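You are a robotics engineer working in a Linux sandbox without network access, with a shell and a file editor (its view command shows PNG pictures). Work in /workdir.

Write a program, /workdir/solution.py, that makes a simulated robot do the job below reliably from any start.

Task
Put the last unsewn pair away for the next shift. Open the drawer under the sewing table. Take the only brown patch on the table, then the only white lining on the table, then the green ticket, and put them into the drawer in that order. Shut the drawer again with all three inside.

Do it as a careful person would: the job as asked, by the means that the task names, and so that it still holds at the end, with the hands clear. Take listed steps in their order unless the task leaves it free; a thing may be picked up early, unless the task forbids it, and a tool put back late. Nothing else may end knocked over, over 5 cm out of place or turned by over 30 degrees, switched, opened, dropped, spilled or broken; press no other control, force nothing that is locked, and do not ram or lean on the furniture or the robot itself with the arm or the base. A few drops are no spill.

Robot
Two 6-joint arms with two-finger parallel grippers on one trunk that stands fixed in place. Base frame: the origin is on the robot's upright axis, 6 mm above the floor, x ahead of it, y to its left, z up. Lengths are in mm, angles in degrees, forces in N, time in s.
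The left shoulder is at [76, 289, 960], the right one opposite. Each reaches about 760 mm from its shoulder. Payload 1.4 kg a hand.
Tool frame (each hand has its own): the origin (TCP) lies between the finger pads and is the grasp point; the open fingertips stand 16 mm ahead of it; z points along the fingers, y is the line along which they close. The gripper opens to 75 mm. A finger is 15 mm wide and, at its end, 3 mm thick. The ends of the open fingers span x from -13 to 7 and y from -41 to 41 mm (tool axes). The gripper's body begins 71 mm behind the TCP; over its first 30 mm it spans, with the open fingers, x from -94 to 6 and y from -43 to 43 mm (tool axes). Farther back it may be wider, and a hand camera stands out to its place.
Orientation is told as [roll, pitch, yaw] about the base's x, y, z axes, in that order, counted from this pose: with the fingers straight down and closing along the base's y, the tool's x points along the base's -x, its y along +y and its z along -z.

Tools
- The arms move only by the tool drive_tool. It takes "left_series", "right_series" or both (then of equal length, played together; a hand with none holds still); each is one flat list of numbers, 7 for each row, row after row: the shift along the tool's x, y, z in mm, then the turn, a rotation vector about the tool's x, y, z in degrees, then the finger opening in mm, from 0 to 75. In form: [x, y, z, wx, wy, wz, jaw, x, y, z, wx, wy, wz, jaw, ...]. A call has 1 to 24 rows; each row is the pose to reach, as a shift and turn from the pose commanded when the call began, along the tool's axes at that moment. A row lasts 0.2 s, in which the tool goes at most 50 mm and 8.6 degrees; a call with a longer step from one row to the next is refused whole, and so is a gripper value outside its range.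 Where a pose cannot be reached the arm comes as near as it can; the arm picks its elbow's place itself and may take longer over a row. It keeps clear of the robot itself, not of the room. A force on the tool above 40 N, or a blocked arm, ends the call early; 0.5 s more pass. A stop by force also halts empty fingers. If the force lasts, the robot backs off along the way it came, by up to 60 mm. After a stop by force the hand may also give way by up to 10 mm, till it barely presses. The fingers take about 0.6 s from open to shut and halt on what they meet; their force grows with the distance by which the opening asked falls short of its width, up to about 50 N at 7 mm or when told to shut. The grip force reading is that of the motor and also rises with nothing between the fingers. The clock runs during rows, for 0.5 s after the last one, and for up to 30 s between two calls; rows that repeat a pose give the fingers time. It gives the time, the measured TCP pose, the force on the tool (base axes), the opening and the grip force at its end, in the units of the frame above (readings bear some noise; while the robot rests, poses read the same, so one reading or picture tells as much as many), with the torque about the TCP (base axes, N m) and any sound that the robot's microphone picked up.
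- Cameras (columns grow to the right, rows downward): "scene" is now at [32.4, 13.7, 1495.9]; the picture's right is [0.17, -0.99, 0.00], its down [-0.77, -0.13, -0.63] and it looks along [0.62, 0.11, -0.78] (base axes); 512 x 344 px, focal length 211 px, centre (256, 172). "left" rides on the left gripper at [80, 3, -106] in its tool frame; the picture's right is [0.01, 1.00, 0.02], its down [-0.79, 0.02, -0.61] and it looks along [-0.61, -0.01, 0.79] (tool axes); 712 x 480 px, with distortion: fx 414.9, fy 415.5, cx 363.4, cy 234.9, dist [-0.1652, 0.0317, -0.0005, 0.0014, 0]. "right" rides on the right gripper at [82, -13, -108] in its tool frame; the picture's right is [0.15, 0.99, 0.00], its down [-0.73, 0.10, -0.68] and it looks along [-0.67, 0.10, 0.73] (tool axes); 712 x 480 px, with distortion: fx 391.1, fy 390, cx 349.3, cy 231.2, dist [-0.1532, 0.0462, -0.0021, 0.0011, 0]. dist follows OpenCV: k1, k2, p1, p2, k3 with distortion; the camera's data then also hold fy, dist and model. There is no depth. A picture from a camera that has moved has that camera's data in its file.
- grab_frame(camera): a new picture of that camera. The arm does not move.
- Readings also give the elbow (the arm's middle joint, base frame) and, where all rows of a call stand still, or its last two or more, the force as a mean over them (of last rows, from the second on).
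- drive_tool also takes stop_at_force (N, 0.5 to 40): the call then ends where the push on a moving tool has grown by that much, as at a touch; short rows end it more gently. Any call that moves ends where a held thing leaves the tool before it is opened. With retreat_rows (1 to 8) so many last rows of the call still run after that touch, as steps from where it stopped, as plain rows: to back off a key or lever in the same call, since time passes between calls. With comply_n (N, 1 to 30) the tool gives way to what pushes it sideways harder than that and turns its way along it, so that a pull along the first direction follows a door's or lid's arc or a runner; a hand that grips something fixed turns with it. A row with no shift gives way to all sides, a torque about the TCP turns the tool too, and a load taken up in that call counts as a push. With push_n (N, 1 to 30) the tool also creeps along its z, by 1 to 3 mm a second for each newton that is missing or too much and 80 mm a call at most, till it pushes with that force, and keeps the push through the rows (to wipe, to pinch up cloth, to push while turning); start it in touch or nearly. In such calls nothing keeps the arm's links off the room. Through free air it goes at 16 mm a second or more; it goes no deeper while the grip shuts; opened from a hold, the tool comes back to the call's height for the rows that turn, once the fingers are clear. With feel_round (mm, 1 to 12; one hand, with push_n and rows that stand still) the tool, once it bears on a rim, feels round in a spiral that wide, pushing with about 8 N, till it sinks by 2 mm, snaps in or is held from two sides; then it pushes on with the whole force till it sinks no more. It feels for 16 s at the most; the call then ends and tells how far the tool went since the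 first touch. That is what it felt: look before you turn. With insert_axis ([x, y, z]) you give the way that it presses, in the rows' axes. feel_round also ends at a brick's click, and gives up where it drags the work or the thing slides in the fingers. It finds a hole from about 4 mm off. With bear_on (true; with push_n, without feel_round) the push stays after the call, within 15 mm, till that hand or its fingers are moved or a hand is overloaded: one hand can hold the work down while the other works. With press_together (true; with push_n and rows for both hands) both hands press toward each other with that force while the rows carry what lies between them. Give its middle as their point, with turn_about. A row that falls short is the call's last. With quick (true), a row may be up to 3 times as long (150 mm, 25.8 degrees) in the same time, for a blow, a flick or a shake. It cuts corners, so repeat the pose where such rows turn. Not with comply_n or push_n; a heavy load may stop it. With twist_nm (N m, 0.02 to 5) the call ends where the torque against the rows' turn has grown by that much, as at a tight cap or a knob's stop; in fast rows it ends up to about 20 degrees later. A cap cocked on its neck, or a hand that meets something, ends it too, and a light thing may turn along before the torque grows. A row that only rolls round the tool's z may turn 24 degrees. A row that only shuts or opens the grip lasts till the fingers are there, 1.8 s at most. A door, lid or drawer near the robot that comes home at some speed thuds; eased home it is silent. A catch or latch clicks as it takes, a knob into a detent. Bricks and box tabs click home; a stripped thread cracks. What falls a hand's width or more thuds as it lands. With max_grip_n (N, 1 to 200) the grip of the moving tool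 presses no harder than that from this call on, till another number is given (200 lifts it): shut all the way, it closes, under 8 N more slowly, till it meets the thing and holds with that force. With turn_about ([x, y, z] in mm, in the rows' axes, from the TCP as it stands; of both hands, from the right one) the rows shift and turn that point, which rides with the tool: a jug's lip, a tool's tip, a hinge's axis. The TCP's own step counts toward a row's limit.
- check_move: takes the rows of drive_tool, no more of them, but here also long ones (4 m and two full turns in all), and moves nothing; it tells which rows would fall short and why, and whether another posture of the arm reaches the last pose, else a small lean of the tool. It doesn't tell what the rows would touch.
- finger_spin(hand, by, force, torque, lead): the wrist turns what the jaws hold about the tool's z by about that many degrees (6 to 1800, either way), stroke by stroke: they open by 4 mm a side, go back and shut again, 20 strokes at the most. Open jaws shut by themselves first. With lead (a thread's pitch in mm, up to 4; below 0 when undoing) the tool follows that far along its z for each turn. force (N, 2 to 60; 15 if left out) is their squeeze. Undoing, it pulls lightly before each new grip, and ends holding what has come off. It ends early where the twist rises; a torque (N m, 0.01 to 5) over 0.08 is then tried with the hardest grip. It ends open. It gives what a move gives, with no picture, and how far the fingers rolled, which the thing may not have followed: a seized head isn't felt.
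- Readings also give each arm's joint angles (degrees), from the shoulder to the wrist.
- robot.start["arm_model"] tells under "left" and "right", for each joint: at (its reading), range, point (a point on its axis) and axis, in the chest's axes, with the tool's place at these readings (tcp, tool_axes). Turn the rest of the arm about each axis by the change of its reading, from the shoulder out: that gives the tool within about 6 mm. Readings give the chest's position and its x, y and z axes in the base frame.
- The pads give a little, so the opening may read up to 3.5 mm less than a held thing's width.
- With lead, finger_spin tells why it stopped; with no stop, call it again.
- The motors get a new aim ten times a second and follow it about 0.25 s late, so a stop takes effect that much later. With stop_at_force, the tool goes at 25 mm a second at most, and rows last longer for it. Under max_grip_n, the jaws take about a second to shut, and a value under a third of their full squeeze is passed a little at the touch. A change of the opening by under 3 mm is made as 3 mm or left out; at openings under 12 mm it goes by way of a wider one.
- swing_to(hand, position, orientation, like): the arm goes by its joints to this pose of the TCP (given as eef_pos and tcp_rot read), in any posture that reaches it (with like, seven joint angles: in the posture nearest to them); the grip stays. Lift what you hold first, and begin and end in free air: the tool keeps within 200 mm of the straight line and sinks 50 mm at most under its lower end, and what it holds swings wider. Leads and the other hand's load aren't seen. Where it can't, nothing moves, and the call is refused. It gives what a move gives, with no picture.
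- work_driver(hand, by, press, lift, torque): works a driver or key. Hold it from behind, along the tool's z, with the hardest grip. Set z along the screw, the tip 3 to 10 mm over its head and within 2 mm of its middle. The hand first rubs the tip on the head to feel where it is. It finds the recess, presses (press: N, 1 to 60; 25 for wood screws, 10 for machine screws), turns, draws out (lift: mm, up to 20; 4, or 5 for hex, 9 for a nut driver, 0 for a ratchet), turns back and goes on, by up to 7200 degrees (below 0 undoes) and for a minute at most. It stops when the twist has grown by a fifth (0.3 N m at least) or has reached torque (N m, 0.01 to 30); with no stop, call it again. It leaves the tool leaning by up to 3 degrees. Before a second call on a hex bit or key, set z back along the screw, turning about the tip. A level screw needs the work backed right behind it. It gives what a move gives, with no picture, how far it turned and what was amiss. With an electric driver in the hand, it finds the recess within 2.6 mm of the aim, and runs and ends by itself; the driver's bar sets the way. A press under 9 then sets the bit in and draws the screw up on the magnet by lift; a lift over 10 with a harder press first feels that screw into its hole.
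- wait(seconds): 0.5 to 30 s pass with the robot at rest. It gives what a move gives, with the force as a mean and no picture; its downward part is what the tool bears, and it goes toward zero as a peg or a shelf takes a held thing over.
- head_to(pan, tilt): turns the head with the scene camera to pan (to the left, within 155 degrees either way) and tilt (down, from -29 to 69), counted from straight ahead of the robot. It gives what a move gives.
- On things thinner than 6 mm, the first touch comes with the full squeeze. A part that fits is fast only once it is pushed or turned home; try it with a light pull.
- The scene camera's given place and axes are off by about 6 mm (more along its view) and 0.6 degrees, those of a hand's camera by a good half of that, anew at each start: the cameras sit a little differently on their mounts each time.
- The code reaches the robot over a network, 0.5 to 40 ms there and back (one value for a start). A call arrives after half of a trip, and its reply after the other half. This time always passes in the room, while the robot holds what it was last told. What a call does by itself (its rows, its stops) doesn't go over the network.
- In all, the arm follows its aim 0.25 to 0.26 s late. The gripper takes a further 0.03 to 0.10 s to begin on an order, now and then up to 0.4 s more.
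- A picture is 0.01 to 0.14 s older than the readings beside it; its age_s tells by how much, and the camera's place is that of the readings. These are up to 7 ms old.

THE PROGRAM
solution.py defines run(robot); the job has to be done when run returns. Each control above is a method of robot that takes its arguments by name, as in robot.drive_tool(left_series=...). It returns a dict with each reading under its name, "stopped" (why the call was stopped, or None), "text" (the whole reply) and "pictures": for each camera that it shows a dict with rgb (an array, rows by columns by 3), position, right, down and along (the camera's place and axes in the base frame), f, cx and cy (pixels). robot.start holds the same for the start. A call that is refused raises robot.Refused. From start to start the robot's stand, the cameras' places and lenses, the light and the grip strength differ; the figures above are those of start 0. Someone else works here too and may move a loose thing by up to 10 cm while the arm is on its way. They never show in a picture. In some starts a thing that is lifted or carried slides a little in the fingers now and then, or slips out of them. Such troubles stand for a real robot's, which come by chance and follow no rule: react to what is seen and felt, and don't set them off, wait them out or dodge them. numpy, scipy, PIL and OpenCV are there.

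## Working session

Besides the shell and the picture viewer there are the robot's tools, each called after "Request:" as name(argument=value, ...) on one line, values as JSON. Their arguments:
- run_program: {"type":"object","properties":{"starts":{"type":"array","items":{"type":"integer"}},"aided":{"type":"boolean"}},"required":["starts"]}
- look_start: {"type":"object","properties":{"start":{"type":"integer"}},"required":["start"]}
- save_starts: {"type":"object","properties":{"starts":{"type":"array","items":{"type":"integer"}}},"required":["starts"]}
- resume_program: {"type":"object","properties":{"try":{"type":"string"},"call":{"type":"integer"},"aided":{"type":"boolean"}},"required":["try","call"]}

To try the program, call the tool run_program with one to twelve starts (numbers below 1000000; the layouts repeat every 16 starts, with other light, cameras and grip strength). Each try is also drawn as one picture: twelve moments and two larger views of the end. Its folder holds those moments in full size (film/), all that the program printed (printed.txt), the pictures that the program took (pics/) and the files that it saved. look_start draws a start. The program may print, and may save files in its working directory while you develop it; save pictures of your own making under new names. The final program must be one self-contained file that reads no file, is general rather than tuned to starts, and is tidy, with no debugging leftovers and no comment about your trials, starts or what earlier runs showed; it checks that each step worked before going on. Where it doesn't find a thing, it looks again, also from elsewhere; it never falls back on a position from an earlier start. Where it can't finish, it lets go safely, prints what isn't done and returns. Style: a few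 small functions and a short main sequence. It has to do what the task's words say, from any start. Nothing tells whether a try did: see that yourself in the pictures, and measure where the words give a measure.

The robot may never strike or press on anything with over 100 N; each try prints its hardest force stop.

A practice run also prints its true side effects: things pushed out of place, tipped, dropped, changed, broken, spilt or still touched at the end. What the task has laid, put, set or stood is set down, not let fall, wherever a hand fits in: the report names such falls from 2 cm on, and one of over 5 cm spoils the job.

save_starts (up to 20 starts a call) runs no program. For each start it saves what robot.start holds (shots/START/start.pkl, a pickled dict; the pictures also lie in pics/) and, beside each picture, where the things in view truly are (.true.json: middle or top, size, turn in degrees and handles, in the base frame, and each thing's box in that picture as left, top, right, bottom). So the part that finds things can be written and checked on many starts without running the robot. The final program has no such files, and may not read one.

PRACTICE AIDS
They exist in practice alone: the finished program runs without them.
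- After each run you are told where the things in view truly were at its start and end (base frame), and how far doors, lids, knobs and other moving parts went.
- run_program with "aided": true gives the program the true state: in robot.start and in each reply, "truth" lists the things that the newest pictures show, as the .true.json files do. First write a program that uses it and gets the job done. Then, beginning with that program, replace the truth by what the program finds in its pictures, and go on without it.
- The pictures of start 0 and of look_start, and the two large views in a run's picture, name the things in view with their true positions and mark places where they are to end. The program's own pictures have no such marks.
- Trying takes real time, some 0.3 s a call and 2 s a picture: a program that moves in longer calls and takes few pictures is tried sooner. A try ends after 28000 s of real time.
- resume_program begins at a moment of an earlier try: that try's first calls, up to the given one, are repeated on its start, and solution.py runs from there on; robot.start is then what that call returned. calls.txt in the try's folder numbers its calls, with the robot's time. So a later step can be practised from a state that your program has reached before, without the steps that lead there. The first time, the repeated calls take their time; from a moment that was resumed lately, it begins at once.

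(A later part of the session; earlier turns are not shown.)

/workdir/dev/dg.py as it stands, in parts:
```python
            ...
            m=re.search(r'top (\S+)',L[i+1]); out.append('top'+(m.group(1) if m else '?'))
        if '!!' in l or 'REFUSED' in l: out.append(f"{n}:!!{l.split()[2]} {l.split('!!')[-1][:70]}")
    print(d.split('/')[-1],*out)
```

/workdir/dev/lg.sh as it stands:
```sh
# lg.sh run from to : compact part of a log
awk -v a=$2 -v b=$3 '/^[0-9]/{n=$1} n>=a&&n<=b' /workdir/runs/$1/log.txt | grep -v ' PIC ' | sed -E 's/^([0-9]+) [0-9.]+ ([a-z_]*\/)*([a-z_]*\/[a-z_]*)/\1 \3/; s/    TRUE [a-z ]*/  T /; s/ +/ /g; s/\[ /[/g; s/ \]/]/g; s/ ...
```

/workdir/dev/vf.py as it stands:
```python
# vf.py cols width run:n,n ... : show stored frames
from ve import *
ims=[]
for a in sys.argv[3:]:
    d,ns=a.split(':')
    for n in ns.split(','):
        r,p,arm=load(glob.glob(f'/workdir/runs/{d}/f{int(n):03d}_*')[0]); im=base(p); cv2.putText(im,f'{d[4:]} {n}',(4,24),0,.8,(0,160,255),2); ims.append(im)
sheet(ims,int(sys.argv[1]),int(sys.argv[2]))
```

Request:
run_program(starts=[97,98,100,102,103,104,105,106,108,109,110,111], aided=true)

```text
start 97: the program ran to its end; ended at 333 s after 236 calls; force stops 0; side effects: none; picture: runs/012_start97/film.png
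truly, at the start (base frame, mm): table drawer middle [531.0, 47.0, 656.0], slid to 38.8 (shut 0.0, open 230.0); brown patch middle [576.0, -77.0, 752.0], its own corners [[492.0, -53.0, 752.0], [567.0, -165.0, 752.0], [660.0, -102.0, 752.0], [585.0, 10.0, 752.0]], 100% lying open; white lining middle [376.0, 133.0, 752.0], its own corners [[292.0, 145.0, 752.0], [380.0, 47.0, 752.0], [460.0, 128.0, 752.0], [372.0, 218.0, 752.0]], 100% lying open; green bundle ticket middle [511.0, 72.0, 752.0], its own corners [[484.0, 94.0, 752.0], [488.0, 42.0, 752.0], [539.0, 49.0, 752.0], [535.0, 101.0, 752.0]], 100% lying open; silver bobbin middle [380.0, 38.0, 649.0], turned -45.0 degrees; silver bobbin middle [408.0, 10.0, 649.0], turned -15.0 degrees; silver bobbin middle [436.0, -19.0, 649.0], turned 15.0 degrees; grey tie strip middle [583.0, 82.0, 753.0], its own corners [[538.0, 45.0, 752.0], [553.0, 198.0, 752.0], [566.0, 198.0, 752.0], [543.0, 58.0, 752.0]], 100% lying open; white tailor chalk middle [506.0, -76.0, 647.0], turned -45.0 degrees
truly, at the end (base frame, mm): table drawer middle [559.0, 74.0, 656.0], slid to 0.0 (shut 0.0, open 230.0); brown patch middle [547.0, 59.0, 649.0], its own corners [[466.0, 93.0, 653.0], [529.0, -26.0, 652.0], [628.0, 26.0, 645.0], [565.0, 145.0, 644.0]], 100% lying open; white lining middle [554.0, 42.0, 651.0], its own corners [[470.0, 40.0, 660.0], [572.0, -42.0, 652.0], [638.0, 51.0, 645.0], [536.0, 124.0, 645.0]], 100% lying open; green bundle ticket middle [560.0, 56.0, 650.0], its own corners [[526.0, 64.0, 652.0], [552.0, 19.0, 653.0], [594.0, 47.0, 649.0], [569.0, 92.0, 648.0]], 100% lying open
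truly, parts that move: table drawer slides from 0 (shut) to 230 (open) mm: 38.8 at the start, -0 to 214.9 on the way, 0 at the end; main tension knob turns from -180 (shut) to 180 (open) degrees: 0 at the start, 0 to 0 on the way, 0 at the end; bobbin slide plate slides from 0 (shut) to 50 (open) mm: 0 at the start, 0 to 0 on the way, 0 at the end; presser foot slides from 0 (shut) to 12 (open) mm: 12 at the start, 12 to 12 on the way, 12 at the end; needle bar slides from -1 (shut) to 32 (open) mm: 0 at the start, 0 to 0 on the way, 0 at the end; foot pressure knob turns from -180 (shut) to 180 (open) degrees: 0 at the start, 0 to 0 on the way, 0 at the end; foot lifter lever turns from 0 (shut) to 80 (open) degrees: 80 at the start, 80 to 80 on the way, 80 at the end; feed dog slides from -5 (shut) to 5 (open) mm: 0 at the start, 0 to 0 on the way, 0 at the end
The patch, the lining and the ticket lie in the shut drawer.

start 98: the program ran to its end; ended at 343 s after 237 calls; force stops 1, the hardest at 40 N; side effects: none; picture: runs/012_start98/film.png
truly, at the start (base frame, mm): table drawer middle [656.0, 17.0, 661.0], slid to 40.1 (shut 0.0, open 230.0); brown patch middle [704.0, -106.0, 758.0], its own corners [[619.0, -82.0, 758.0], [696.0, -193.0, 758.0], [789.0, -129.0, 758.0], [711.0, -18.0, 758.0]], 100% lying open; white lining middle [501.0, 102.0, 757.0], its own corners [[416.0, 113.0, 757.0], [506.0, 16.0, 757.0], [585.0, 98.0, 757.0], [496.0, 186.0, 757.0]], 100% lying open; green bundle ticket middle [637.0, 43.0, 757.0], its own corners [[609.0, 65.0, 757.0], [614.0, 13.0, 757.0], [665.0, 21.0, 757.0], [660.0, 72.0, 757.0]], 100% lying open; silver bobbin middle [505.0, 6.0, 654.0], turned -45.0 degrees; gold bobbin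 middle [536.0, 38.0, 654.0], turned -45.0 degrees; silver bobbin middle [533.0, -22.0, 654.0], turned -15.0 degrees; gold bobbin middle [565.0, 10.0, 654.0], turned -25.0 degrees; silver bobbin middle [562.0, -50.0, 654.0], turned 15.0 degrees; gold bobbin middle [593.0, -18.0, 654.0], turned -5.0 degrees; grey tie strip middle [709.0, 54.0, 759.0], its own corners [[664.0, 17.0, 758.0], [676.0, 170.0, 757.0], [690.0, 170.0, 757.0], [669.0, 30.0, 757.0]], 100% lying open
truly, at the end (base frame, mm): table drawer middle [684.0, 46.0, 661.0], slid to 0.0 (shut 0.0, open 230.0); brown patch middle [679.0, 38.0, 652.0], its own corners [[602.0, 79.0, 653.0], [654.0, -46.0, 651.0], [757.0, -4.0, 650.0], [706.0, 122.0, 650.0]], 100% lying open; white lining middle [691.0, 5.0, 655.0], its own corners [[608.0, 16.0, 661.0], [696.0, -80.0, 652.0], [775.0, 1.0, 649.0], [686.0, 89.0, 651.0]], 100% lying open; green bundle ticket middle [689.0, 15.0, 657.0], its own corners [[664.0, 40.0, 655.0], [663.0, -11.0, 660.0], [714.0, -10.0, 658.0], [716.0, 42.0, 654.0]], 100% lying open
truly, parts that move: table drawer slides from 0 (shut) to 230 (open) mm: 40.1 at the start, -0 to 206.4 on the way, 0 at the end; bobbin slide plate slides from 0 (shut) to 50 (open) mm: 0 at the start, 0 to 0 on the way, 0 at the end; main tension knob turns from -180 (shut) to 180 (open) degrees: 0 at the start, 0 to 0 on the way, 0 at the end; presser foot slides from 0 (shut) to 12 (open) mm: 12 at the start, 12 to 12 on the way, 12 at the end; needle bar slides from -1 (shut) to 32 (open) mm: 0 at the start, 0 to 0 on the way, 0 at the end; foot lifter lever turns from 0 (shut) to 80 (open) degrees: 80 at the start, 80 to 80 on the way, 80 at the end; foot pressure knob turns from -180 (shut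) to 180 (open) degrees: 0 at the start, 0 to 0 on the way, 0 at the end; feed dog slides from -5 (shut) to 5 (open) mm: 0 at the start, 0 to 0 on the way, 0 at the end
The patch, the lining and the ticket lie in the shut drawer.

start 100: the program ran to its end; ended at 344 s after 242 calls; force stops 0; side effects: none; picture: runs/012_start100/film.png
truly, at the start (base frame, mm): table drawer middle [547.0, 79.0, 655.0], slid to 37.9 (shut 0.0, open 230.0); brown patch middle [602.0, -41.0, 751.0], its own corners [[516.0, -24.0, 751.0], [601.0, -129.0, 751.0], [688.0, -58.0, 751.0], [603.0, 47.0, 752.0]], 100% lying open; white lining middle [384.0, 150.0, 751.0], its own corners [[299.0, 154.0, 751.0], [395.0, 65.0, 751.0], [468.0, 153.0, 751.0], [372.0, 234.0, 751.0]], 100% lying open; green bundle ticket middle [524.0, 101.0, 751.0], its own corners [[494.0, 121.0, 751.0], [503.0, 70.0, 751.0], [553.0, 82.0, 751.0], [544.0, 133.0, 751.0]], 100% lying open; silver bobbin middle [396.0, 56.0, 648.0], turned -40.0 degrees; silver bobbin middle [427.0, 31.0, 648.0], turned -10.0 degrees; grey tie strip middle [595.0, 119.0, 753.0], its own corners [[553.0, 78.0, 751.0], [553.0, 231.0, 751.0], [567.0, 233.0, 751.0], [557.0, 91.0, 751.0]], 100% lying open; silver bobbin middle [458.0, 5.0, 648.0], turned 20.0 degrees; white tailor chalk middle [532.0, -45.0, 646.0], turned -40.0 degrees
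truly, at the end (base frame, mm): table drawer middle [571.0, 108.0, 655.0], slid to 0.0 (shut 0.0, open 230.0); brown patch middle [571.0, 106.0, 647.0], its own corners [[495.0, 150.0, 645.0], [542.0, 24.0, 652.0], [647.0, 62.0, 645.0], [600.0, 189.0, 644.0]], 100% lying open; white lining middle [577.0, 73.0, 650.0], its own corners [[494.0, 54.0, 657.0], [611.0, -5.0, 648.0], [656.0, 99.0, 644.0], [542.0, 150.0, 645.0]], 100% lying open; green bundle ticket middle [586.0, 93.0, 649.0], its own corners [[551.0, 96.0, 651.0], [583.0, 55.0, 653.0], [622.0, 89.0, 646.0], [590.0, 130.0, 646.0]], 100% lying open
truly, parts that move: table drawer slides from 0 (shut) to 230 (open) mm: 37.9 at the start, -0 to 206.4 on the way, 0 at the end; needle bar slides from -1 (shut) to 32 (open) mm: 0 at the start, 0 to 0 on the way, 0 at the end; bobbin slide plate slides from 0 (shut) to 50 (open) mm: 0 at the start, 0 to 0 on the way, 0 at the end; presser foot slides from 0 (shut) to 12 (open) mm: 12 at the start, 12 to 12 on the way, 12 at the end; feed dog slides from -5 (shut) to 5 (open) mm: 0 at the start, 0 to 0 on the way, 0 at the end; foot lifter lever turns from 0 (shut) to 80 (open) degrees: 80 at the start, 80 to 80 on the way, 80 at the end; main tension knob turns from -180 (shut) to 180 (open) degrees: 0 at the start, 0 to 0 on the way, 0 at the end; thread take-up lever turns from -2 (shut) to 58 (open) degrees: 0 at the start, 0 to 0 on the way, 0 at the end
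Stopped: the right arm has no clear way. Not done: shut the drawer.

start 102: the program ran to its end; ended at 147 s after 92 calls; force stops 0; side effects: none; picture: runs/012_start102/film.png
truly, at the start (base frame, mm): table drawer middle [556.0, 31.0, 672.0], slid to 36.3 (shut 0.0, open 230.0); brown patch middle [599.0, -95.0, 769.0], its own corners [[515.0, -70.0, 769.0], [591.0, -182.0, 769.0], [684.0, -119.0, 769.0], [608.0, -7.0, 769.0]], 100% lying open; white lining middle [398.0, 114.0, 769.0], its own corners [[314.0, 126.0, 769.0], [402.0, 29.0, 769.0], [482.0, 110.0, 769.0], [394.0, 199.0, 769.0]], 100% lying open; green bundle ticket middle [534.0, 54.0, 769.0], its own corners [[506.0, 76.0, 769.0], [510.0, 25.0, 769.0], [561.0, 32.0, 769.0], [557.0, 84.0, 769.0]], 100% lying open; silver bobbin middle [404.0, 21.0, 666.0], turned -45.0 degrees; silver bobbin middle [432.0, -7.0, 666.0], turned -15.0 degrees; silver bobbin middle [461.0, -35.0, 666.0], turned 15.0 degrees; grey tie strip middle [606.0, 65.0, 770.0], its own corners [[561.0, 28.0, 769.0], [574.0, 181.0, 769.0], [588.0, 181.0, 769.0], [566.0, 41.0, 769.0]], 100% lying open; white tailor chalk middle [531.0, -92.0, 664.0], turned -45.0 degrees
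truly, at the end (base frame, mm): table drawer middle [441.0, -83.0, 672.0], slid to 198.7 (shut 0.0, open 230.0); brown patch middle [428.0, -110.0, 666.0], its own corners [[342.0, -96.0, 674.0], [430.0, -198.0, 668.0], [515.0, -124.0, 661.0], [426.0, -23.0, 661.0]], 100% lying open; drawer under the table top [415.0, -109.0, 660.0], turned -45.0 degrees; white lining middle [398.0, 114.0, 769.0], its own corners [[314.0, 126.0, 769.0], [402.0, 29.0, 769.0], [482.0, 110.0, 769.0], [394.0, 199.0, 769.0]], 100% lying open; green bundle ticket middle [534.0, 54.0, 769.0], its own corners [[506.0, 76.0, 769.0], [510.0, 25.0, 769.0], [561.0, 32.0, 769.0], [557.0, 84.0, 769.0]], 100% lying open
truly, parts that move: table drawer slides from 0 (shut) to 230 (open) mm: 36.3 at the start, 35.8 to 198.7 on the way, 198.7 at the end; main tension knob turns from -180 (shut) to 180 (open) degrees: 0 at the start, 0 to 0 on the way, 0 at the end; bobbin slide plate slides from 0 (shut) to 50 (open) mm: 0 at the start, 0 to 0 on the way, 0 at the end; presser foot slides from 0 (shut) to 12 (open) mm: 12 at the start, 12 to 12 on the way, 12 at the end; foot pressure knob turns from -180 (shut) to 180 (open) degrees: 0 at the start, 0 to 0 on the way, 0 at the end; feed dog slides from -5 (shut) to 5 (open) mm: 0 at the start, 0 to 0 on the way, 0 at the end; foot lifter lever turns from 0 (shut) to 80 (open) degrees: 80 at the start, 80 to 80 on the way, 80 at the end; needle bar slides from -1 (shut) to 32 (open) mm: 0 at the start, 0 to 0 on the way, 0 at the end
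Stopped: the right arm was stopped on its way. Not done: put the white lining in, put the green ticket in, shut the drawer.

start 103: the program ran to its end; ended at 252 s after 138 calls; force stops 0; side effects: lining on the floor; picture: runs/012_start103/film.png
truly, at the start (base frame, mm): table drawer middle [708.0, -6.0, 673.0], slid to 0.0 (shut 0.0, open 230.0); brown patch middle [728.0, -158.0, 770.0], its own corners [[643.0, -134.0, 770.0], [720.0, -245.0, 770.0], [812.0, -181.0, 770.0], [735.0, -70.0, 770.0]], 100% lying open; white lining middle [524.0, 49.0, 769.0], its own corners [[440.0, 60.0, 769.0], [529.0, -37.0, 769.0], [608.0, 46.0, 769.0], [519.0, 134.0, 769.0]], 100% lying open; green bundle ticket middle [660.0, -10.0, 769.0], its own corners [[632.0, 12.0, 769.0], [637.0, -39.0, 769.0], [688.0, -32.0, 769.0], [683.0, 20.0, 769.0]], 100% lying open
truly, at the end (base frame, mm): table drawer middle [563.0, -154.0, 673.0], slid to 206.5 (shut 0.0, open 230.0); brown patch middle [561.0, -182.0, 666.0], its own corners [[480.0, -149.0, 672.0], [544.0, -268.0, 669.0], [643.0, -214.0, 663.0], [577.0, -96.0, 662.0]], 100% lying open; drawer under the table top [538.0, -180.0, 661.0], turned -44.0 degrees; green bundle ticket middle [660.0, -10.0, 769.0], its own corners [[632.0, 12.0, 769.0], [637.0, -39.0, 769.0], [688.0, -32.0, 769.0], [683.0, 20.0, 769.0]], 100% lying open
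truly, parts that move: table drawer slides from 0 (shut) to 230 (open) mm: 0 at the start, 0 to 206.7 on the way, 206.5 at the end; bobbin slide plate slides from 0 (shut) to 50 (open) mm: 0 at the start, 0 to 0 on the way, 0 at the end; main tension knob turns from -180 (shut) to 180 (open) degrees: 0 at the start, 0 to 0 on the way, 0 at the end; presser foot slides from 0 (shut) to 12 (open) mm: 12 at the start, 12 to 12 on the way, 12 at the end; needle bar slides from -1 (shut) to 32 (open) mm: 0 at the start, 0 to 0 on the way, 0 at the end; foot lifter lever turns from 0 (shut) to 80 (open) degrees: 80 at the start, 80 to 80 on the way, 80 at the end; foot pressure knob turns from -180 (shut) to 180 (open) degrees: 0 at the start, 0 to 0 on the way, 0 at the end; feed dog slides from -5 (shut) to 5 (open) mm: 0 at the start, 0 to 0 on the way, 0 at the end
Stopped: the white lining was not found. Not done: put the white lining in, put the green ticket in, shut the drawer.

start 104: the program ran to its end; ended at 350 s after 234 calls; force stops 0; side effects: none; picture: runs/012_start104/film.png
truly, at the start (base frame, mm): table drawer middle [636.0, -51.0, 668.0], slid to 0.0 (shut 0.0, open 230.0); brown patch middle [541.0, -170.0, 765.0], its own corners [[499.0, -92.0, 765.0], [472.0, -225.0, 765.0], [582.0, -247.0, 765.0], [609.0, -114.0, 765.0]], 100% lying open; white lining middle [549.0, 120.0, 764.0], its own corners [[498.0, 189.0, 764.0], [491.0, 57.0, 764.0], [605.0, 57.0, 764.0], [606.0, 183.0, 764.0]], 100% lying open; green bundle ticket middle [601.0, -19.0, 764.0], its own corners [[597.0, 17.0, 764.0], [563.0, -23.0, 764.0], [604.0, -54.0, 764.0], [638.0, -15.0, 764.0]], 100% lying open; thread take-up lever middle [606.0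, -350.0, 996.0], turned to 0.0 degrees (shut -2.0, open 58.0); upper tension knob middle [580.0, -390.0, 989.0], turned to -0.0 degrees (shut -180.0, open 180.0); main tension knob middle [585.0, -385.0, 874.0], turned to 0.0 degrees (shut -180.0, open 180.0); grey tie strip middle [659.0, -62.0, 766.0], its own corners [[601.0, -56.0, 765.0], [719.0, 41.0, 765.0], [729.0, 32.0, 765.0], [614.0, -51.0, 765.0]], 100% lying open; foot pressure knob middle [676.0, -338.0, 1036.0], turned to 0.0 degrees (shut -180.0, open 180.0); needle bar middle [654.0, -341.0, 840.0], slid to 0.0 (shut -1.0, open 32.0)
truly, at the end (base frame, mm): table drawer middle [636.0, -51.0, 668.0], slid to -0.0 (shut 0.0, open 230.0); brown patch middle [631.0, -57.0, 660.0], its own corners [[585.0, 18.0, 666.0], [566.0, -116.0, 664.0], [677.0, -132.0, 657.0], [696.0, 2.0, 657.0]], 100% lying open; white lining middle [616.0, -68.0, 663.0], its own corners [[566.0, 0.0, 672.0], [559.0, -130.0, 665.0], [672.0, -130.0, 658.0], [673.0, -5.0, 658.0]], 100% lying open; green bundle ticket middle [602.0, -73.0, 667.0], its own corners [[593.0, -38.0, 666.0], [569.0, -82.0, 681.0], [611.0, -107.0, 666.0], [638.0, -63.0, 661.0]], 100% lying open
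truly, parts that move: table drawer slides from 0 (shut) to 230 (open) mm: 0 at the start, 0 to 176.6 on the way, -0 at the end; thread take-up lever turns from -2 (shut) to 58 (open) degrees: 0 at the start, 0 to 0 on the way, 0 at the end; upper tension knob turns from -180 (shut) to 180 (open) degrees: -0 at the start, -0 to -0 on the way, -0 at the end; main tension knob turns from -180 (shut) to 180 (open) degrees: 0 at the start, 0 to 0 on the way, 0 at the end; foot pressure knob turns from -180 (shut) to 180 (open) degrees: 0 at the start, 0 to 0 on the way, 0 at the end; needle bar slides from -1 (shut) to 32 (open) mm: 0 at the start, 0 to 0 on the way, 0 at the end; presser foot slides from 0 (shut) to 12 (open) mm: 12 at the start, 12 to 12 on the way, 12 at the end; bobbin winder spindle turns from 0 (shut) to 360 (open) degrees: 0 at the start, 0 to 0 on the way, 0 at the end
The patch, the lining and the ticket lie in the shut drawer.

start 105: the program ran to its end; ended at 337 s after 246 calls; force stops 1, the hardest at 40 N; side effects: none; picture: runs/012_start105/film.png
truly, at the start (base frame, mm): table drawer middle [512.0, 48.0, 657.0], slid to 37.6 (shut 0.0, open 230.0); brown patch middle [561.0, -75.0, 754.0], its own corners [[476.0, -54.0, 754.0], [556.0, -163.0, 754.0], [647.0, -96.0, 754.0], [566.0, 13.0, 754.0]], 100% lying open; white lining middle [352.0, 126.0, 753.0], its own corners [[267.0, 134.0, 753.0], [360.0, 41.0, 753.0], [436.0, 125.0, 753.0], [344.0, 210.0, 753.0]], 100% lying open; green bundle ticket middle [490.0, 71.0, 753.0], its own corners [[461.0, 92.0, 753.0], [468.0, 41.0, 753.0], [518.0, 50.0, 753.0], [512.0, 102.0, 753.0]], 100% lying open; grey tie strip middle [561.0, 85.0, 755.0],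 its own corners [[518.0, 46.0, 754.0], [525.0, 199.0, 754.0], [539.0, 200.0, 754.0], [522.0, 59.0, 754.0]], 100% lying open; silver bobbin middle [361.0, 32.0, 650.0], turned -43.0 degrees; silver bobbin middle [390.0, 5.0, 650.0], turned -13.0 degrees; silver bobbin middle [419.0, -22.0, 650.0], turned 17.0 degrees; white tailor chalk middle [492.0, -75.0, 648.0], turned -43.0 degrees
truly, at the end (base frame, mm): table drawer middle [536.0, 74.0, 657.0], slid to 1.7 (shut 0.0, open 230.0); brown patch middle [511.0, 87.0, 649.0], its own corners [[428.0, 115.0, 651.0], [499.0, 0.0, 656.0], [594.0, 59.0, 646.0], [523.0, 174.0, 646.0]], 100% lying open; white lining middle [540.0, 50.0, 651.0], its own corners [[455.0, 53.0, 661.0], [554.0, -34.0, 652.0], [623.0, 55.0, 645.0], [525.0, 133.0, 647.0]], 100% lying open; green bundle ticket middle [525.0, 65.0, 652.0], its own corners [[490.0, 63.0, 653.0], [527.0, 27.0, 654.0], [561.0, 66.0, 651.0], [523.0, 102.0, 650.0]], 100% lying open
truly, parts that move: table drawer slides from 0 (shut) to 230 (open) mm: 37.6 at the start, 1.4 to 206.2 on the way, 1.7 at the end; main tension knob turns from -180 (shut) to 180 (open) degrees: 0 at the start, 0 to 0 on the way, 0 at the end; bobbin slide plate slides from 0 (shut) to 50 (open) mm: 0 at the start, 0 to 0 on the way, 0 at the end; presser foot slides from 0 (shut) to 12 (open) mm: 12 at the start, 12 to 12 on the way, 12 at the end; needle bar slides from -1 (shut) to 32 (open) mm: 0 at the start, 0 to 0 on the way, 0 at the end; foot lifter lever turns from 0 (shut) to 80 (open) degrees: 80 at the start, 80 to 80 on the way, 80 at the end; feed dog slides from -5 (shut) to 5 (open) mm: 0 at the start, 0 to 0 on the way, 0 at the end; foot pressure knob turns from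 -180 (shut) to 180 (open) degrees: 0 at the start, 0 to 0 on the way, 0 at the end
The patch, the lining and the ticket lie in the shut drawer.

start 106: the program ran to its end; ended at 219 s after 117 calls; force stops 0; side effects: none; picture: runs/012_start106/film.png
truly, at the start (base frame, mm): table drawer middle [661.0, -28.0, 655.0], slid to 39.0 (shut 0.0, open 230.0); brown patch middle [603.0, -147.0, 752.0], its own corners [[562.0, -68.0, 752.0], [533.0, -201.0, 752.0], [643.0, -225.0, 752.0], [672.0, -92.0, 752.0]], 100% lying open; white lining middle [616.0, 143.0, 751.0], its own corners [[567.0, 212.0, 751.0], [557.0, 81.0, 751.0], [671.0, 79.0, 751.0], [675.0, 205.0, 751.0]], 100% lying open; green bundle ticket middle [666.0, 3.0, 751.0], its own corners [[663.0, 39.0, 751.0], [628.0, 0.0, 751.0], [669.0, -32.0, 751.0], [703.0, 7.0, 751.0]], 100% lying open; upper tension knob middle [638.0, -368.0, 976.0], turned to -0.0 degrees (shut -180.0, open 180.0); main tension knob middle [643.0, -362.0, 860.0], turned to 0.0 degrees (shut -180.0, open 180.0); thread take-up lever middle [664.0, -328.0, 983.0], turned to 0.0 degrees (shut -2.0, open 58.0); slower key middle [614.0, -683.0, 965.0], slid to -0.0 (shut 0.0, open 2.0); stitch length dial middle [635.0, -628.0, 891.0], turned to -30.0 degrees (shut -90.0, open 90.0); faster key middle [613.0, -711.0, 965.0], slid to -0.0 (shut 0.0, open 2.0); screwdriver cord middle [565.0, -641.0, 750.0]; black screwdriver middle [586.0, -619.0, 758.0], turned 60.0 degrees; reverse lever middle [626.0, -649.0, 825.0], turned to -0.0 degrees (shut 0.0, open 25.0)
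truly, at the end (base frame, mm): table drawer middle [496.0, -23.0, 655.0], slid to 203.9 (shut 0.0, open 230.0); brown patch middle [492.0, -4.0, 647.0], its own corners [[447.0, 71.0, 651.0], [426.0, -62.0, 654.0], [537.0, -80.0, 644.0], [557.0, 54.0, 644.0]], 100% lying open; drawer under the table top [460.0, -22.0, 643.0], turned -92.0 degrees; white lining middle [616.0, 143.0, 751.0], its own corners [[567.0, 212.0, 751.0], [557.0, 81.0, 751.0], [671.0, 79.0, 751.0], [675.0, 205.0, 751.0]], 100% lying open; green bundle ticket middle [666.0, 3.0, 751.0], its own corners [[663.0, 39.0, 751.0], [628.0, 0.0, 751.0], [669.0, -32.0, 751.0], [703.0, 7.0, 751.0]], 100% lying open
truly, parts that move: table drawer slides from 0 (shut) to 230 (open) mm: 39 at the start, 38.9 to 203.9 on the way, 203.9 at the end; upper tension knob turns from -180 (shut) to 180 (open) degrees: -0 at the start, -0 to -0 on the way, -0 at the end; main tension knob turns from -180 (shut) to 180 (open) degrees: 0 at the start, 0 to 0 on the way, 0 at the end; thread take-up lever turns from -2 (shut) to 58 (open) degrees: 0 at the start, 0 to 0 on the way, 0 at the end; slower key slides from 0 (shut) to 2 (open) mm: -0 at the start, -0 to -0 on the way, -0 at the end; stitch length dial turns from -90 (shut) to 90 (open) degrees: -30 at the start, -30 to -30 on the way, -30 at the end; faster key slides from 0 (shut) to 2 (open) mm: -0 at the start, -0 to -0 on the way, -0 at the end; reverse lever turns from 0 (shut) to 25 (open) degrees: -0 at the start, -0 to -0 on the way, -0 at the end
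Stopped: the white lining was not found. Not done: put the white lining in, put the green ticket in, shut the drawer.

start 108: the program ran to its end; ended at 160 s after 103 calls; force stops 0; side effects: none; picture: runs/012_start108/film.png
truly, at the start (base frame, mm): table drawer middle [409.0, 478.0, 659.0], slid to 0.0 (shut 0.0, open 230.0); brown patch middle [526.0, 380.0, 755.0], its own corners [[448.0, 340.0, 755.0], [580.0, 311.0, 755.0], [604.0, 420.0, 755.0], [472.0, 450.0, 755.0]], 100% lying open; white lining middle [237.0, 393.0, 755.0], its own corners [[167.0, 344.0, 755.0], [298.0, 334.0, 755.0], [301.0, 448.0, 755.0], [175.0, 452.0, 755.0]], 100% lying open; green bundle ticket middle [376.0, 443.0, 755.0], its own corners [[341.0, 440.0, 755.0], [380.0, 406.0, 755.0], [412.0, 446.0, 755.0], [373.0, 480.0, 755.0]], 100% lying open; grey tie strip middle [421.0, 500.0, 756.0], its own corners [[414.0, 442.0, 755.0], [319.0, 563.0, 755.0], [329.0, 573.0, 755.0], [409.0, 455.0, 755.0]], 100% lying open
truly, at the end (base frame, mm): table drawer middle [403.0, 279.0, 659.0], slid to 198.8 (shut 0.0, open 230.0); brown patch middle [385.0, 260.0, 652.0], its own corners [[310.0, 216.0, 660.0], [443.0, 194.0, 654.0], [461.0, 305.0, 648.0], [327.0, 326.0, 647.0]], 100% lying open; drawer under the table top [402.0, 243.0, 647.0], turned -2.0 degrees; white lining middle [237.0, 393.0, 755.0], its own corners [[167.0, 344.0, 755.0], [298.0, 334.0, 755.0], [301.0, 448.0, 755.0], [175.0, 452.0, 755.0]], 100% lying open; green bundle ticket middle [376.0, 443.0, 755.0], its own corners [[341.0, 440.0, 755.0], [380.0, 406.0, 755.0], [412.0, 446.0, 755.0], [373.0, 480.0, 755.0]], 100% lying open
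truly, parts that move: table drawer slides from 0 (shut) to 230 (open) mm: 0 at the start, 0 to 198.8 on the way, 198.8 at the end; foot pressure knob turns from -180 (shut) to 180 (open) degrees: 0 at the start, 0 to 0 on the way, 0 at the end; needle bar slides from -1 (shut) to 32 (open) mm: 0 at the start, 0 to 0 on the way, 0 at the end; bobbin slide plate slides from 0 (shut) to 50 (open) mm: 0 at the start, 0 to 0 on the way, 0 at the end; foot lifter lever turns from 0 (shut) to 80 (open) degrees: 80 at the start, 80 to 80 on the way, 80 at the end; presser foot slides from 0 (shut) to 12 (open) mm: 12 at the start, 12 to 12 on the way, 12 at the end; main tension knob turns from -180 (shut) to 180 (open) degrees: 0 at the start, 0 to 0 on the way, 0 at the end; feed dog slides from -5 (shut) to 5 (open) mm: 0 at the start, 0 to 0 on the way, 0 at the end
Stopped: the white lining was not found. Not done: put the white lining in, put the green ticket in, shut the drawer.

start 109: the program ran to its end; ended at 345 s after 235 calls; force stops 0; side effects: none; picture: runs/012_start109/film.png
truly, at the start (base frame, mm): table drawer middle [589.0, -104.0, 668.0], slid to 25.3 (shut 0.0, open 230.0); brown patch middle [457.0, -146.0, 764.0], its own corners [[477.0, -61.0, 764.0], [369.0, -142.0, 764.0], [437.0, -232.0, 764.0], [545.0, -151.0, 765.0]], 100% lying open; white lining middle [656.0, 65.0, 764.0], its own corners [[664.0, 149.0, 764.0], [571.0, 56.0, 764.0], [656.0, -20.0, 764.0], [740.0, 73.0, 764.0]], 100% lying open; green bundle ticket middle [602.0, -74.0, 764.0], its own corners [[623.0, -45.0, 764.0], [572.0, -52.0, 764.0], [582.0, -102.0, 764.0], [633.0, -95.0, 764.0]], 100% lying open; upper tension knob middle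 [339.0, -337.0, 989.0], turned to -0.0 degrees (shut -180.0, open 180.0); main tension knob middle [347.0, -336.0, 873.0], turned to 0.0 degrees (shut -180.0, open 180.0); foot pressure knob middle [445.0, -362.0, 1035.0], turned to 0.0 degrees (shut -180.0, open 180.0); presser foot middle [436.0, -358.0, 805.0], slid to 12.0 (shut 0.0, open 12.0); bobbin slide plate middle [455.0, -320.0, 765.0], slid to 0.0 (shut 0.0, open 50.0); feed dog middle [427.0, -349.0, 762.0], slid to 0.0 (shut -5.0, open 5.0); silver bobbin middle [518.0, -12.0, 661.0], turned -72.0 degrees; white tailor chalk middle [465.0, -85.0, 659.0], turned -132.0 degrees; silver bobbin middle [545.0, 17.0, 661.0], turned -102.0 degrees; silver bobbin middle [571.0, 47.0, 661.0], turned -132.0 degrees; grey tie strip middle [617.0, -145.0, 766.0], its own corners [[577.0, -102.0, 764.0], [731.0, -108.0, 764.0], [732.0, -122.0, 764.0], [591.0, -106.0, 764.0]], 100% lying open
truly, at the end (base frame, mm): table drawer middle [607.0, -121.0, 668.0], slid to -0.0 (shut 0.0, open 230.0); brown patch middle [578.0, -98.0, 662.0], its own corners [[617.0, -20.0, 668.0], [494.0, -74.0, 665.0], [539.0, -177.0, 658.0], [662.0, -121.0, 656.0]], 100% lying open; drawer under the table top [581.0, -97.0, 656.0], turned -132.0 degrees; white lining middle [561.0, -99.0, 664.0], its own corners [[595.0, -21.0, 672.0], [478.0, -80.0, 665.0], [535.0, -178.0, 661.0], [644.0, -116.0, 659.0]], 100% lying open; green bundle ticket middle [566.0, -131.0, 661.0], its own corners [[590.0, -104.0, 662.0], [538.0, -106.0, 665.0], [542.0, -157.0, 661.0], [594.0, -155.0, 658.0]], 100% lying open; slower key middle [116.0, -561.0, 978.0], slid to -0.0 (shut 0.0, open 2.0); faster key middle [97.0, -581.0, 978.0], slid to -0.0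 (shut 0.0, open 2.0); counter reset key middle [78.0, -602.0, 978.0], slid to -0.0 (shut 0.0, open 2.0); lamp key middle [78.0, -602.0, 942.0], slid to -0.0 (shut 0.0, open 2.0); winder latch middle [287.0, -519.0, 1026.0], turned to 0.0 degrees (shut 0.0, open 22.0); handwheel middle [140.0, -665.0, 960.0], turned to -0.0 degrees (shut 0.0, open 360.0); gold bobbin middle [301.0, -500.0, 1028.0], turned -132.0 degrees; upper tension knob middle [339.0, -337.0, 989.0], turned to -0.0 degrees (shut -180.0, open 180.0); screwdriver cord middle [144.0, -495.0, 766.0]; foot pressure knob middle [445.0, -362.0, 1035.0], turned to 0.0 degrees (shut -180.0, open 180.0); paint brush middle [65.0, -703.0, 772.0], turned -50.0 degrees
truly, parts that move: table drawer slides from 0 (shut) to 230 (open) mm: 25.3 at the start, -0 to 211.2 on the way, -0 at the end; upper tension knob turns from -180 (shut) to 180 (open) degrees: -0 at the start, -0 to -0 on the way, -0 at the end; main tension knob turns from -180 (shut) to 180 (open) degrees: 0 at the start, 0 to 0 on the way, 0 at the end; foot pressure knob turns from -180 (shut) to 180 (open) degrees: 0 at the start, 0 to 0 on the way, 0 at the end; presser foot slides from 0 (shut) to 12 (open) mm: 12 at the start, 12 to 12 on the way, 12 at the end; bobbin slide plate slides from 0 (shut) to 50 (open) mm: 0 at the start, 0 to 0 on the way, 0 at the end; feed dog slides from -5 (shut) to 5 (open) mm: 0 at the start, 0 to 0 on the way, 0 at the end; winder latch turns from 0 (shut) to 22 (open) degrees: 0 at the start, 0 to 0 on the way, 0 at the end
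The patch, the lining and the ticket lie in the shut drawer.

start 110: the program ran to its end; ended at 333 s after 236 calls; force stops 0; side effects: none; picture: runs/012_start110/film.png
truly, at the start (base frame, mm): table drawer middle [603.0, -137.0, 668.0], slid to 43.0 (shut 0.0, open 230.0); brown patch middle [555.0, -258.0, 764.0], its own corners [[510.0, -182.0, 764.0], [488.0, -316.0, 764.0], [599.0, -334.0, 764.0], [621.0, -200.0, 764.0]], 100% lying open; white lining middle [552.0, 32.0, 764.0], its own corners [[499.0, 98.0, 764.0], [497.0, -33.0, 764.0], [610.0, -29.0, 764.0], [607.0, 97.0, 764.0]], 100% lying open; green bundle ticket middle [609.0, -105.0, 764.0], its own corners [[604.0, -70.0, 764.0], [572.0, -110.0, 764.0], [614.0, -140.0, 764.0], [646.0, -99.0, 764.0]], 100% lying open; white tailor chalk middle [500.0, -209.0, 659.0], turned -89.0 degrees; silver bobbin middle [488.0, -120.0, 661.0], turned -29.0 degrees; silver bobbin middle [487.0, -80.0, 661.0], turned -59.0 degrees; upper tension knob middle [602.0, -477.0, 988.0], turned to -0.0 degrees (shut -180.0, open 180.0); silver bobbin middle [486.0, -40.0, 661.0], turned -89.0 degrees; main tension knob middle [606.0, -471.0, 873.0], turned to 0.0 degrees (shut -180.0, open 180.0); grey tie strip middle [669.0, -146.0, 765.0], its own corners [[611.0, -142.0, 764.0], [726.0, -41.0, 764.0], [736.0, -50.0, 764.0], [623.0, -136.0, 764.0]], 100% lying open; needle bar middle [674.0, -425.0, 840.0], slid to 0.0 (shut -1.0, open 32.0); bobbin slide plate middle [673.0, -385.0, 765.0], slid to 0.0 (shut 0.0, open 50.0); presser foot middle [686.0, -425.0, 805.0], slid to 12.0 (shut 0.0, open 12.0)
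truly, at the end (base frame, mm): table drawer middle [646.0, -136.0, 668.0], slid to 0.0 (shut 0.0, open 230.0); brown patch middle [637.0, -153.0, 660.0], its own corners [[589.0, -81.0, 665.0], [575.0, -215.0, 663.0], [686.0, -226.0, 656.0], [700.0, -92.0, 656.0]], 100% lying open; white lining middle [624.0, -153.0, 662.0], its own corners [[577.0, -83.0, 670.0], [564.0, -213.0, 664.0], [678.0, -218.0, 658.0], [684.0, -93.0, 657.0]], 100% lying open; green bundle ticket middle [610.0, -153.0, 667.0], its own corners [[615.0, -118.0, 663.0], [577.0, -147.0, 681.0], [604.0, -188.0, 667.0], [646.0, -159.0, 661.0]], 100% lying open
truly, parts that move: table drawer slides from 0 (shut) to 230 (open) mm: 43 at the start, -0 to 179.2 on the way, 0 at the end; upper tension knob turns from -180 (shut) to 180 (open) degrees: -0 at the start, -0 to -0 on the way, -0 at the end; main tension knob turns from -180 (shut) to 180 (open) degrees: 0 at the start, 0 to 0 on the way, 0 at the end; needle bar slides from -1 (shut) to 32 (open) mm: 0 at the start, 0 to 0 on the way, 0 at the end; bobbin slide plate slides from 0 (shut) to 50 (open) mm: 0 at the start, 0 to 0 on the way, 0 at the end; presser foot slides from 0 (shut) to 12 (open) mm: 12 at the start, 12 to 12 on the way, 12 at the end; foot pressure knob turns from -180 (shut) to 180 (open) degrees: 0 at the start, 0 to 0 on the way, 0 at the end; foot lifter lever turns from 0 (shut) to 80 (open) degrees: 80 at the start, 80 to 80 on the way, 80 at the end
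The patch, the lining and the ticket lie in the shut drawer.

start 111: the program ran to its end; ended at 326 s after 231 calls; force stops 2, the hardest at 40 N; side effects: none; picture: runs/012_start111/film.png
truly, at the start (base frame, mm): table drawer middle [616.0, -157.0, 663.0], slid to 41.0 (shut 0.0, open 230.0); brown patch middle [558.0, -275.0, 760.0], its own corners [[519.0, -196.0, 760.0], [488.0, -328.0, 760.0], [597.0, -354.0, 760.0], [628.0, -222.0, 760.0]], 100% lying open; white lining middle [575.0, 15.0, 759.0], its own corners [[527.0, 85.0, 759.0], [516.0, -46.0, 759.0], [629.0, -50.0, 759.0], [635.0, 75.0, 759.0]], 100% lying open; green bundle ticket middle [623.0, -126.0, 759.0], its own corners [[621.0, -90.0, 759.0], [586.0, -129.0, 759.0], [626.0, -161.0, 759.0], [661.0, -123.0, 759.0]], 100% lying open; thread take-up lever middle [617.0, -458.0, 991.0], turned to 0.0 degrees (shut -2.0, open 58.0); upper tension knob middle [590.0, -497.0, 984.0], turned to -0.0 degrees (shut -180.0, open 180.0); silver bobbin middle [507.0, -52.0, 656.0], turned -92.0 degrees; main tension knob middle [595.0, -491.0, 868.0], turned to 0.0 degrees (shut -180.0, open 180.0); silver bobbin middle [505.0, -92.0, 656.0], turned -62.0 degrees; white tailor chalk middle [509.0, -222.0, 654.0], turned -92.0 degrees; silver bobbin middle [503.0, -132.0, 656.0], turned -32.0 degrees; gold bobbin middle [552.0, -54.0, 656.0], turned -92.0 degrees; gold bobbin middle [550.0, -94.0, 656.0], turned -72.0 degrees
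truly, at the end (base frame, mm): table drawer middle [657.0, -159.0, 663.0], slid to 0.1 (shut 0.0, open 230.0); brown patch middle [658.0, -169.0, 655.0], its own corners [[625.0, -88.0, 656.0], [585.0, -217.0, 660.0], [692.0, -250.0, 652.0], [732.0, -120.0, 652.0]], 100% lying open; drawer under the table top [621.0, -158.0, 651.0], turned -92.0 degrees; green bundle ticket middle [637.0, -173.0, 659.0], its own corners [[625.0, -140.0, 660.0], [602.0, -186.0, 663.0], [650.0, -206.0, 658.0], [672.0, -159.0, 656.0]], 100% lying open
truly, parts that move: table drawer slides from 0 (shut) to 230 (open) mm: 41 at the start, -0 to 194.2 on the way, 0.1 at the end; thread take-up lever turns from -2 (shut) to 58 (open) degrees: 0 at the start, 0 to 0 on the way, 0 at the end; upper tension knob turns from -180 (shut) to 180 (open) degrees: -0 at the start, -0 to -0 on the way, -0 at the end; main tension knob turns from -180 (shut) to 180 (open) degrees: 0 at the start, 0 to 0 on the way, 0 at the end; bobbin slide plate slides from 0 (shut) to 50 (open) mm: 0 at the start, 0 to 0 on the way, 0 at the end; feed dog slides from -5 (shut) to 5 (open) mm: 0 at the start, 0 to 0 on the way, 0 at the end; needle bar slides from -1 (shut) to 32 (open) mm: 0 at the start, 0 to 0 on the way, 0 at the end; presser foot slides from 0 (shut) to 12 (open) mm: 12 at the start, 12 to 12 on the way, 12 at the end
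The patch, the lining and the ticket lie in the shut drawer.
```

```bash
cd /workdir && sed -i "s/if '!!' in l or 'REFUSED' in l:/if ('!!' in l and not re.search(r'!! (stops so far: \\\\d+, the hardest at \\\\d+ N)?( ?heard: thud)?\$',l)) or 'REFUSED' in l:/; s/l.split('!!')\[-1\]\[:70\]/l.split('!!')[-1][-110:]/" dev/dg.py && python3 dev/dg.py 012 | cut -c1-260; grep -c thud runs/012*/log.txt | sed 's/.*start//' | tr '\n' ' '
```

```text
012_start100 
  9:Hr215,42,50,30,90 h1.40 h1.33 w9.6 
  27:Sr65,0,-50 53:Tr-78,24,0,90,-100,70 over=17 w1.6 top14 top-76 IN brown [ -40   -1 -104] 
  86:Sl75,0,35 114:Tr58,30,0,90,-115,70 over=15 w1.2 top18 top-78 IN white [ -63  -27 -101] 
  149:Sl75,-15,35 180:Tr9,24,0,90,-70,50 over=20 w1.2 top20 top-99 IN green [ -41  -21 -102] 
  217:Hr0,70,42,15,90 h1.74 h1.58 w9.9
012_start102 
  9:Hr215,42,35,30,90 h1.57 h1.54 w9.9 
  26:Sr65,0,-35 
  29:Sr65,-15,-50 53:Tr-80,24,0,90,-100,70 over=18 w1.6 top22 top-66 IN brown [ -62  -10 -102] 
  85:Sr75,0,35 87:!!slide_to_edge/press_on/travel the arm can: row 13 (row 13: the arm can't take that pose from this posture; short by 12.0 mm and 1.0 degrees) 90:!!let_go/shift  far as the arm can: row 3 (row 3: joint 4 at its end (1 is at the shoulder); sho
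012_start103 
  9:Hr215,42,50,0,90 h1.27 h1.06 w9.0 
  28:Sr45,-15,-65 49:Tr-74,12,-15,90,-115,70 over=22 w1.6 top11 top-78 IN brown [ -64  -18 -103] 
  79:Sr65,0,-50 105:NONE 108:NONE 111:NONE 115:NONE 121:NONE 127:NONE 133:NONE
012_start104 
  9:Hr185,42,80,0,-90 h1.03 h0.92 w9.9 
  29:Sr75,0,35 51:Tr-88,30,-15,-90,-85,70 over=15 w1.6 top16 top-84 IN brown [ -27   -5 -103] 
  84:Sl75,0,-35 111:Tr96,24,-15,-90,-85,70 over=12 w1.6 top15 top-80 IN white [ -42  -15 -100] 
  147:Sr65,15,35 177:Tr42,24,-15,-90,-70,70 over=24 w1.6 top12 top-84 IN green [-42 -22 -97] 
  210:Hr0,80,42,0,-90 h0.90 h0.83 w9.9
012_start105 
  9:Hr215,42,35,30,90 h1.54 h1.47 w9.8 
  27:Sr75,0,-35 49:Tr-98,30,0,90,-100,70 over=15 w1.6 top17 top-83 IN brown [ -43   26 -104] 
  83:Sr75,0,-35 122:Tr-24,30,0,90,-100,70 over=14 w1.6 top18 top-87 IN white [ -50  -21 -102] 
  156:Sr65,0,35 188:Tr-26,30,0,90,-70,50 over=17 w1.2 top14 top-100 IN green [ -54    1 -101] 
  222:Hr0,70,42,30,90 h1.65 h1.44 w10.0 240:!!move_drawer/touch/shift ol passed its limit at 40 N (the readings are from after the stop); the commanded pose is now the measured one
012_start106 
  9:Hr215,42,80,15,-90 h1.43 h1.26 w9.8 
  28:Sr65,0,35 51:Tr-97,12,-15,-90,-100,70 over=18 w1.6 top12 top-79 IN brown [ -44   20 -104] 84:NONE 88:NONE 94:NONE 96:NONE 102:NONE 104:NONE 110:NONE 112:NONE
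012_start108 
  8:Hl215,42,70,0,90 h1.14 h1.09 w8.8 
  29:Sl75,0,35 55:Tl-87,24,-15,90,-100,70 over=15 w1.7 top18 top-77 IN brown [ -54   18 -103] 86:NONE 88:NONE 90:NONE 92:NONE 94:NONE 96:NONE 98:NONE
012_start109 
  9:Hl215,42,70,-15,-90 h1.25 h1.22 w9.9 pullNone pullNone 
  29:Sr75,0,35 51:Tr-88,24,15,-90,-115,70 over=12 w1.5 top10 top-93 pullNone IN brown [ -58    3 -103] pullNone 
  84:Sl55,15,50 114:Tl102,24,-15,90,-115,70 over=18 w1.7 top20 top-81 pullNone IN white [ -65  -12 -101] pullNone 
  146:Sr75,15,35 177:Tl23,24,0,-90,-70,50 over=19 w1.3 top8 top-102 pullNone IN green [ -69  -35 -103] 
  214:Hl0,70,42,-15,-90 h0.75 h1.02 w10.3
012_start110 
  9:Hr185,50,80,0,-90 h1.28 h1.31 w9.9 
  28:Sr75,0,35 59:Tr-3,30,-15,-90,-85,70 over=15 w1.6 top13 top-93 IN brown [ -32  -17 -103] 
  89:Sr65,15,35 116:Tr94,30,-15,-90,-85,70 over=16 w1.6 top16 top-78 IN white [ -45  -17 -101] 
  149:Sr55,15,50 179:Tr75,30,-15,-90,-70,70 over=22 w1.5 top18 top-83 IN green [-50 -17 -97] 
  213:Hl0,80,42,-15,90 h1.47 h1.53 w9.8
012_start111 
  9:Hl200,42,80,0,90 h1.53 h1.51 w9.8 
  30:Sr75,0,35 54:Tr-92,30,-15,-90,-85,70 over=16 w1.6 top17 top-84 IN brown [ -34   -9 -104] 
  86:Sr65,15,35 113:Tr94,30,0,-90,-85,70 over=17 w1.5 top19 top-72 IN white [ -54  -11 -101] 
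  145:Sr65,0,50 179:Tr28,18,-15,-90,-70,60 over=20 w1.2 top9 top-96 IN green [ -50  -15 -100] 
  211:Hr0,80,42,0,-90 h0.89 h0.79 217:!!move_drawer/grip_handle/reach ol passed its limit at 40 N (the readings are from after the stop); the commanded pose is now the measured one w10.6 219:!!shut_drawer/move_drawer ol passed its limit at 40 N (the readings a
012_start97 
  9:Hr215,42,35,30,90 h1.47 h1.41 w9.9 
  26:Sr65,0,35 51:Tr-95,30,0,90,-115,70 over=21 w1.6 top14 top-85 IN brown [ -53   -2 -104] 
  84:Sr75,0,35 113:Tr8,30,0,90,-115,70 over=18 w1.6 top14 top-93 IN white [ -58  -20 -102] 
  144:Sl75,-15,35 177:Tr10,30,0,90,-70,50 over=20 w1.3 top13 top-102 IN green [ -58  -14 -102] 
  213:Hr0,60,35,30,90 h1.61 h1.42 w9.9
012_start98 
  9:Hr215,42,50,0,90 h1.59 h1.27 w9.1 
  27:Sr45,-15,-50 54:Tr-73,12,-15,90,-100,70 over=20 w1.6 top14 top-83 IN brown [ -40   -1 -104] 
  86:Sl75,-15,-35 116:Tr68,18,0,90,-100,70 over=8 w1.6 top16 top-92 IN white [ -50  -33 -102] 
  149:Sl75,-30,-35 180:Tr29,18,0,90,-70,50 over=18 w1.3 top14 top-94 IN green [ -59  -25 -100] 
  216:Hr0,50,42,0,90 h1.54 h1.42 w9.1 231:!!move_drawer/touch/shift ol passed its limit at 40 N (the readings are from after the stop); the commanded pose is now the measured one
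100/log.txt:0 102/log.txt:0 103/log.txt:0 104/log.txt:1 105/log.txt:0 106/log.txt:0 108/log.txt:0 109/log.txt:1 110/log.txt:1 111/log.txt:0 97/log.txt:0 98/log.txt:0 
```

```bash
cd /workdir && sh dev/lg.sh 012_start103 79 108 150 | grep -v 'touch/shift\|park/'; echo; for s in 106 108; do grep 'outline white' runs/012_start$s/log.txt | cut -c 28-; done; cd dev; python3 vf.py 3 520 012_start106:84,88,94 012_start108:86,88,90
```

```text
 T 206.5
 T [-63 -18 -103] top -94 1 [-97 63 -97] [-137 -66 -100] [-29 -99 -106] [9 31 -107]
 T [75 170 -0] top 1 1 [25 238 0] [18 106 0] [132 108 0] [133 233 0]
 T [128 31 -0] top -0 1 [125 67 0] [92 28 0] [132 -4 0] [166 36 0]
 > find_pull (np.float64(213.0), np.float64(0.0)) 0.92 [-213 0 0]
 > in_drawer white lining False
 > outline white lining [4 94] [143 253] mid [74 174] 1.32 [136 157 -4]
 > choose the table's edge right [95 18 0 90 -115 70] room 29
 > choose the piece right [65 0 -50] room 30
80 press_on/travel r [-213 222 394] aim [2 0 2] [50 -4 1] F [-2 1 -5] w 0 46
81 press_on/travel r [80 167 61] aim [0 -1 8] [66 0 -50] F [13 0 0] w 0 46
 T [75 170 -0] top 1 1 [25 238 0] [18 106 0] [132 108 0] [133 233 0]
 > outline white lining [12 98] [151 257] mid [82 178] 1.24 [136 157 -4]
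83 slide_to_edge/press_on r [88 167 47] aim [-3 1 -11] [64 0 -50] F [1 1 2] w 0 46
84 press_on/shift r [81 168 33] aim [0 1 -1] [65 0 -50] F [8 -1 0] w 0 46
92 slide_to_edge/shift r [89 167 9] aim [-9 1 -14] [63 -1 -50] F [3 1 2] w 0 46
 T [80 169 -0] top 1 1 [27 236 0] [25 104 0] [139 109 0] [136 234 0]
 > find_edge 0.14 -11 7 [-4 168 6]
 > outline white lining [20 107] [155 268] mid [88 188] 1.32 [124 154 11]
94 slide_to_edge/shift r [79 168 9] aim [-18 1 -15] [61 -1 -50] F [9 0 2] w 0 46
 T [71 170 -0] top 1 1 [22 240 0] [11 109 0] [125 105 0] [131 231 0]
 > find_edge 0.09 2 -2 [-0 178 6]
 > outline white lining [14 106] [141 257] mid [78 182] 1.17 [127 151 0]
96 slide_to_edge/shift r [58 168 9] aim [-17 1 -14] [62 -1 -50] F [6 -1 2] w 0 46
 T [50 169 -0] top 1 1 [12 245 0] [-16 116 0] [97 98 0] [118 223 0]
 > find_edge 0.08 -32 4 [-33 175 5]
 > outline white lining [26 110] [153 265] mid [90 188] 0.96 [124 152 -4]
98 slide_to_edge/shift r [38 168 8] aim [-17 1 -14] [62 -1 -51] F [6 0 1] w 0 46
 T [33 169 -0] top 1 1 [-2 247 0] [-37 121 -6] [72 95 0] [103 216 0]
 > find_edge 0.08 -21 1 [-53 182 5]
 > outline white lining [15 110] [156 237] mid [86 174] 0.80 [121 137 83]
100 slide_to_edge/shift r [18 167 8] aim [-17 2 -14] [62 -1 -51] F [8 0 1] w 0 46
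 T [13 167 -3] top 1 1 [-16 248 -3] [-54 124 -23] [49 92 0] [86 212 0]
 > find_edge 0.09 -16 0 [-69 183 5]
 > outline white lining [1 104] [154 235] mid [78 170] 0.68 [115 145 75]
102 slide_to_edge/shift r [-6 167 -2] aim [-5 2 -3] [64 -1 -50] F [2 0 -1] w 0 46
 T [-39 174 -46] top 3 0.76 [-66 236 -99] [-98 122 -43] [-1 115 -1] [-5 239 -14]
 > find_edge 0.08 -23 1 [-92 183 -5]
 > outline white lining [52 75] [207 220] mid [130 148] 0.31 [115 143 60]
104 slide_to_edge/shift r [-33 169 -9] aim [1 0 4] [66 0 -50] F [9 0 -2] w 0 45
 T [-168 289 -743] top -698 0.89 [-250 267 -732] [-161 360 -702] [-88 304 -760] [-168 218 -754]
 > find_edge 0.08 -22 1 [-114 186 -12]
 > outline white lining NONE 0.00 [100 128 -12]
106 slide_to_edge/relax r [-35 169 -11] aim [2 0 2] [66 0 -50] F [-3 0 0] w 0 46
107 slide_to_edge/shift r [-34 169 22] aim [4 0 8] [67 0 -50] F [1 0 -2] w 0 46
 T [-168 289 -743] top -698 0.89 [-250 267 -732] [-161 360 -702] [-88 304 -760] [-168 218 -754]
 > find_edge 0.05 0 0 None
 > outline white lining NONE 0.00 [100 128 -12]

g NONE 0.73 [121.1 152.   -2. ]
g NONE 0.53 [100.1 134.  154. ]
g NONE 0.58 [109.1 143.   11. ]
g NONE 0.61 [112.1 146.  169. ]
g NONE 0.75 [100.1 146.    7. ]
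g NONE 0.56 [118.1 134.   30. ]
g NONE 0.82 [103.1 131.   -4. ]
g NONE 0.59 [100.1 140.  150. ]
g NONE 1.08 [130 139  -4]
g NONE 0.78 [109.1 137.   90. ]
g NONE 0.86 [127 175  90]
g NONE 0.66 [115 154   4]
g NONE 0.77 [118.1 146.   -4. ]
g NONE 0.48 [130 157   4]
g NONE 0.58 [106.1 128.   49. ]
```

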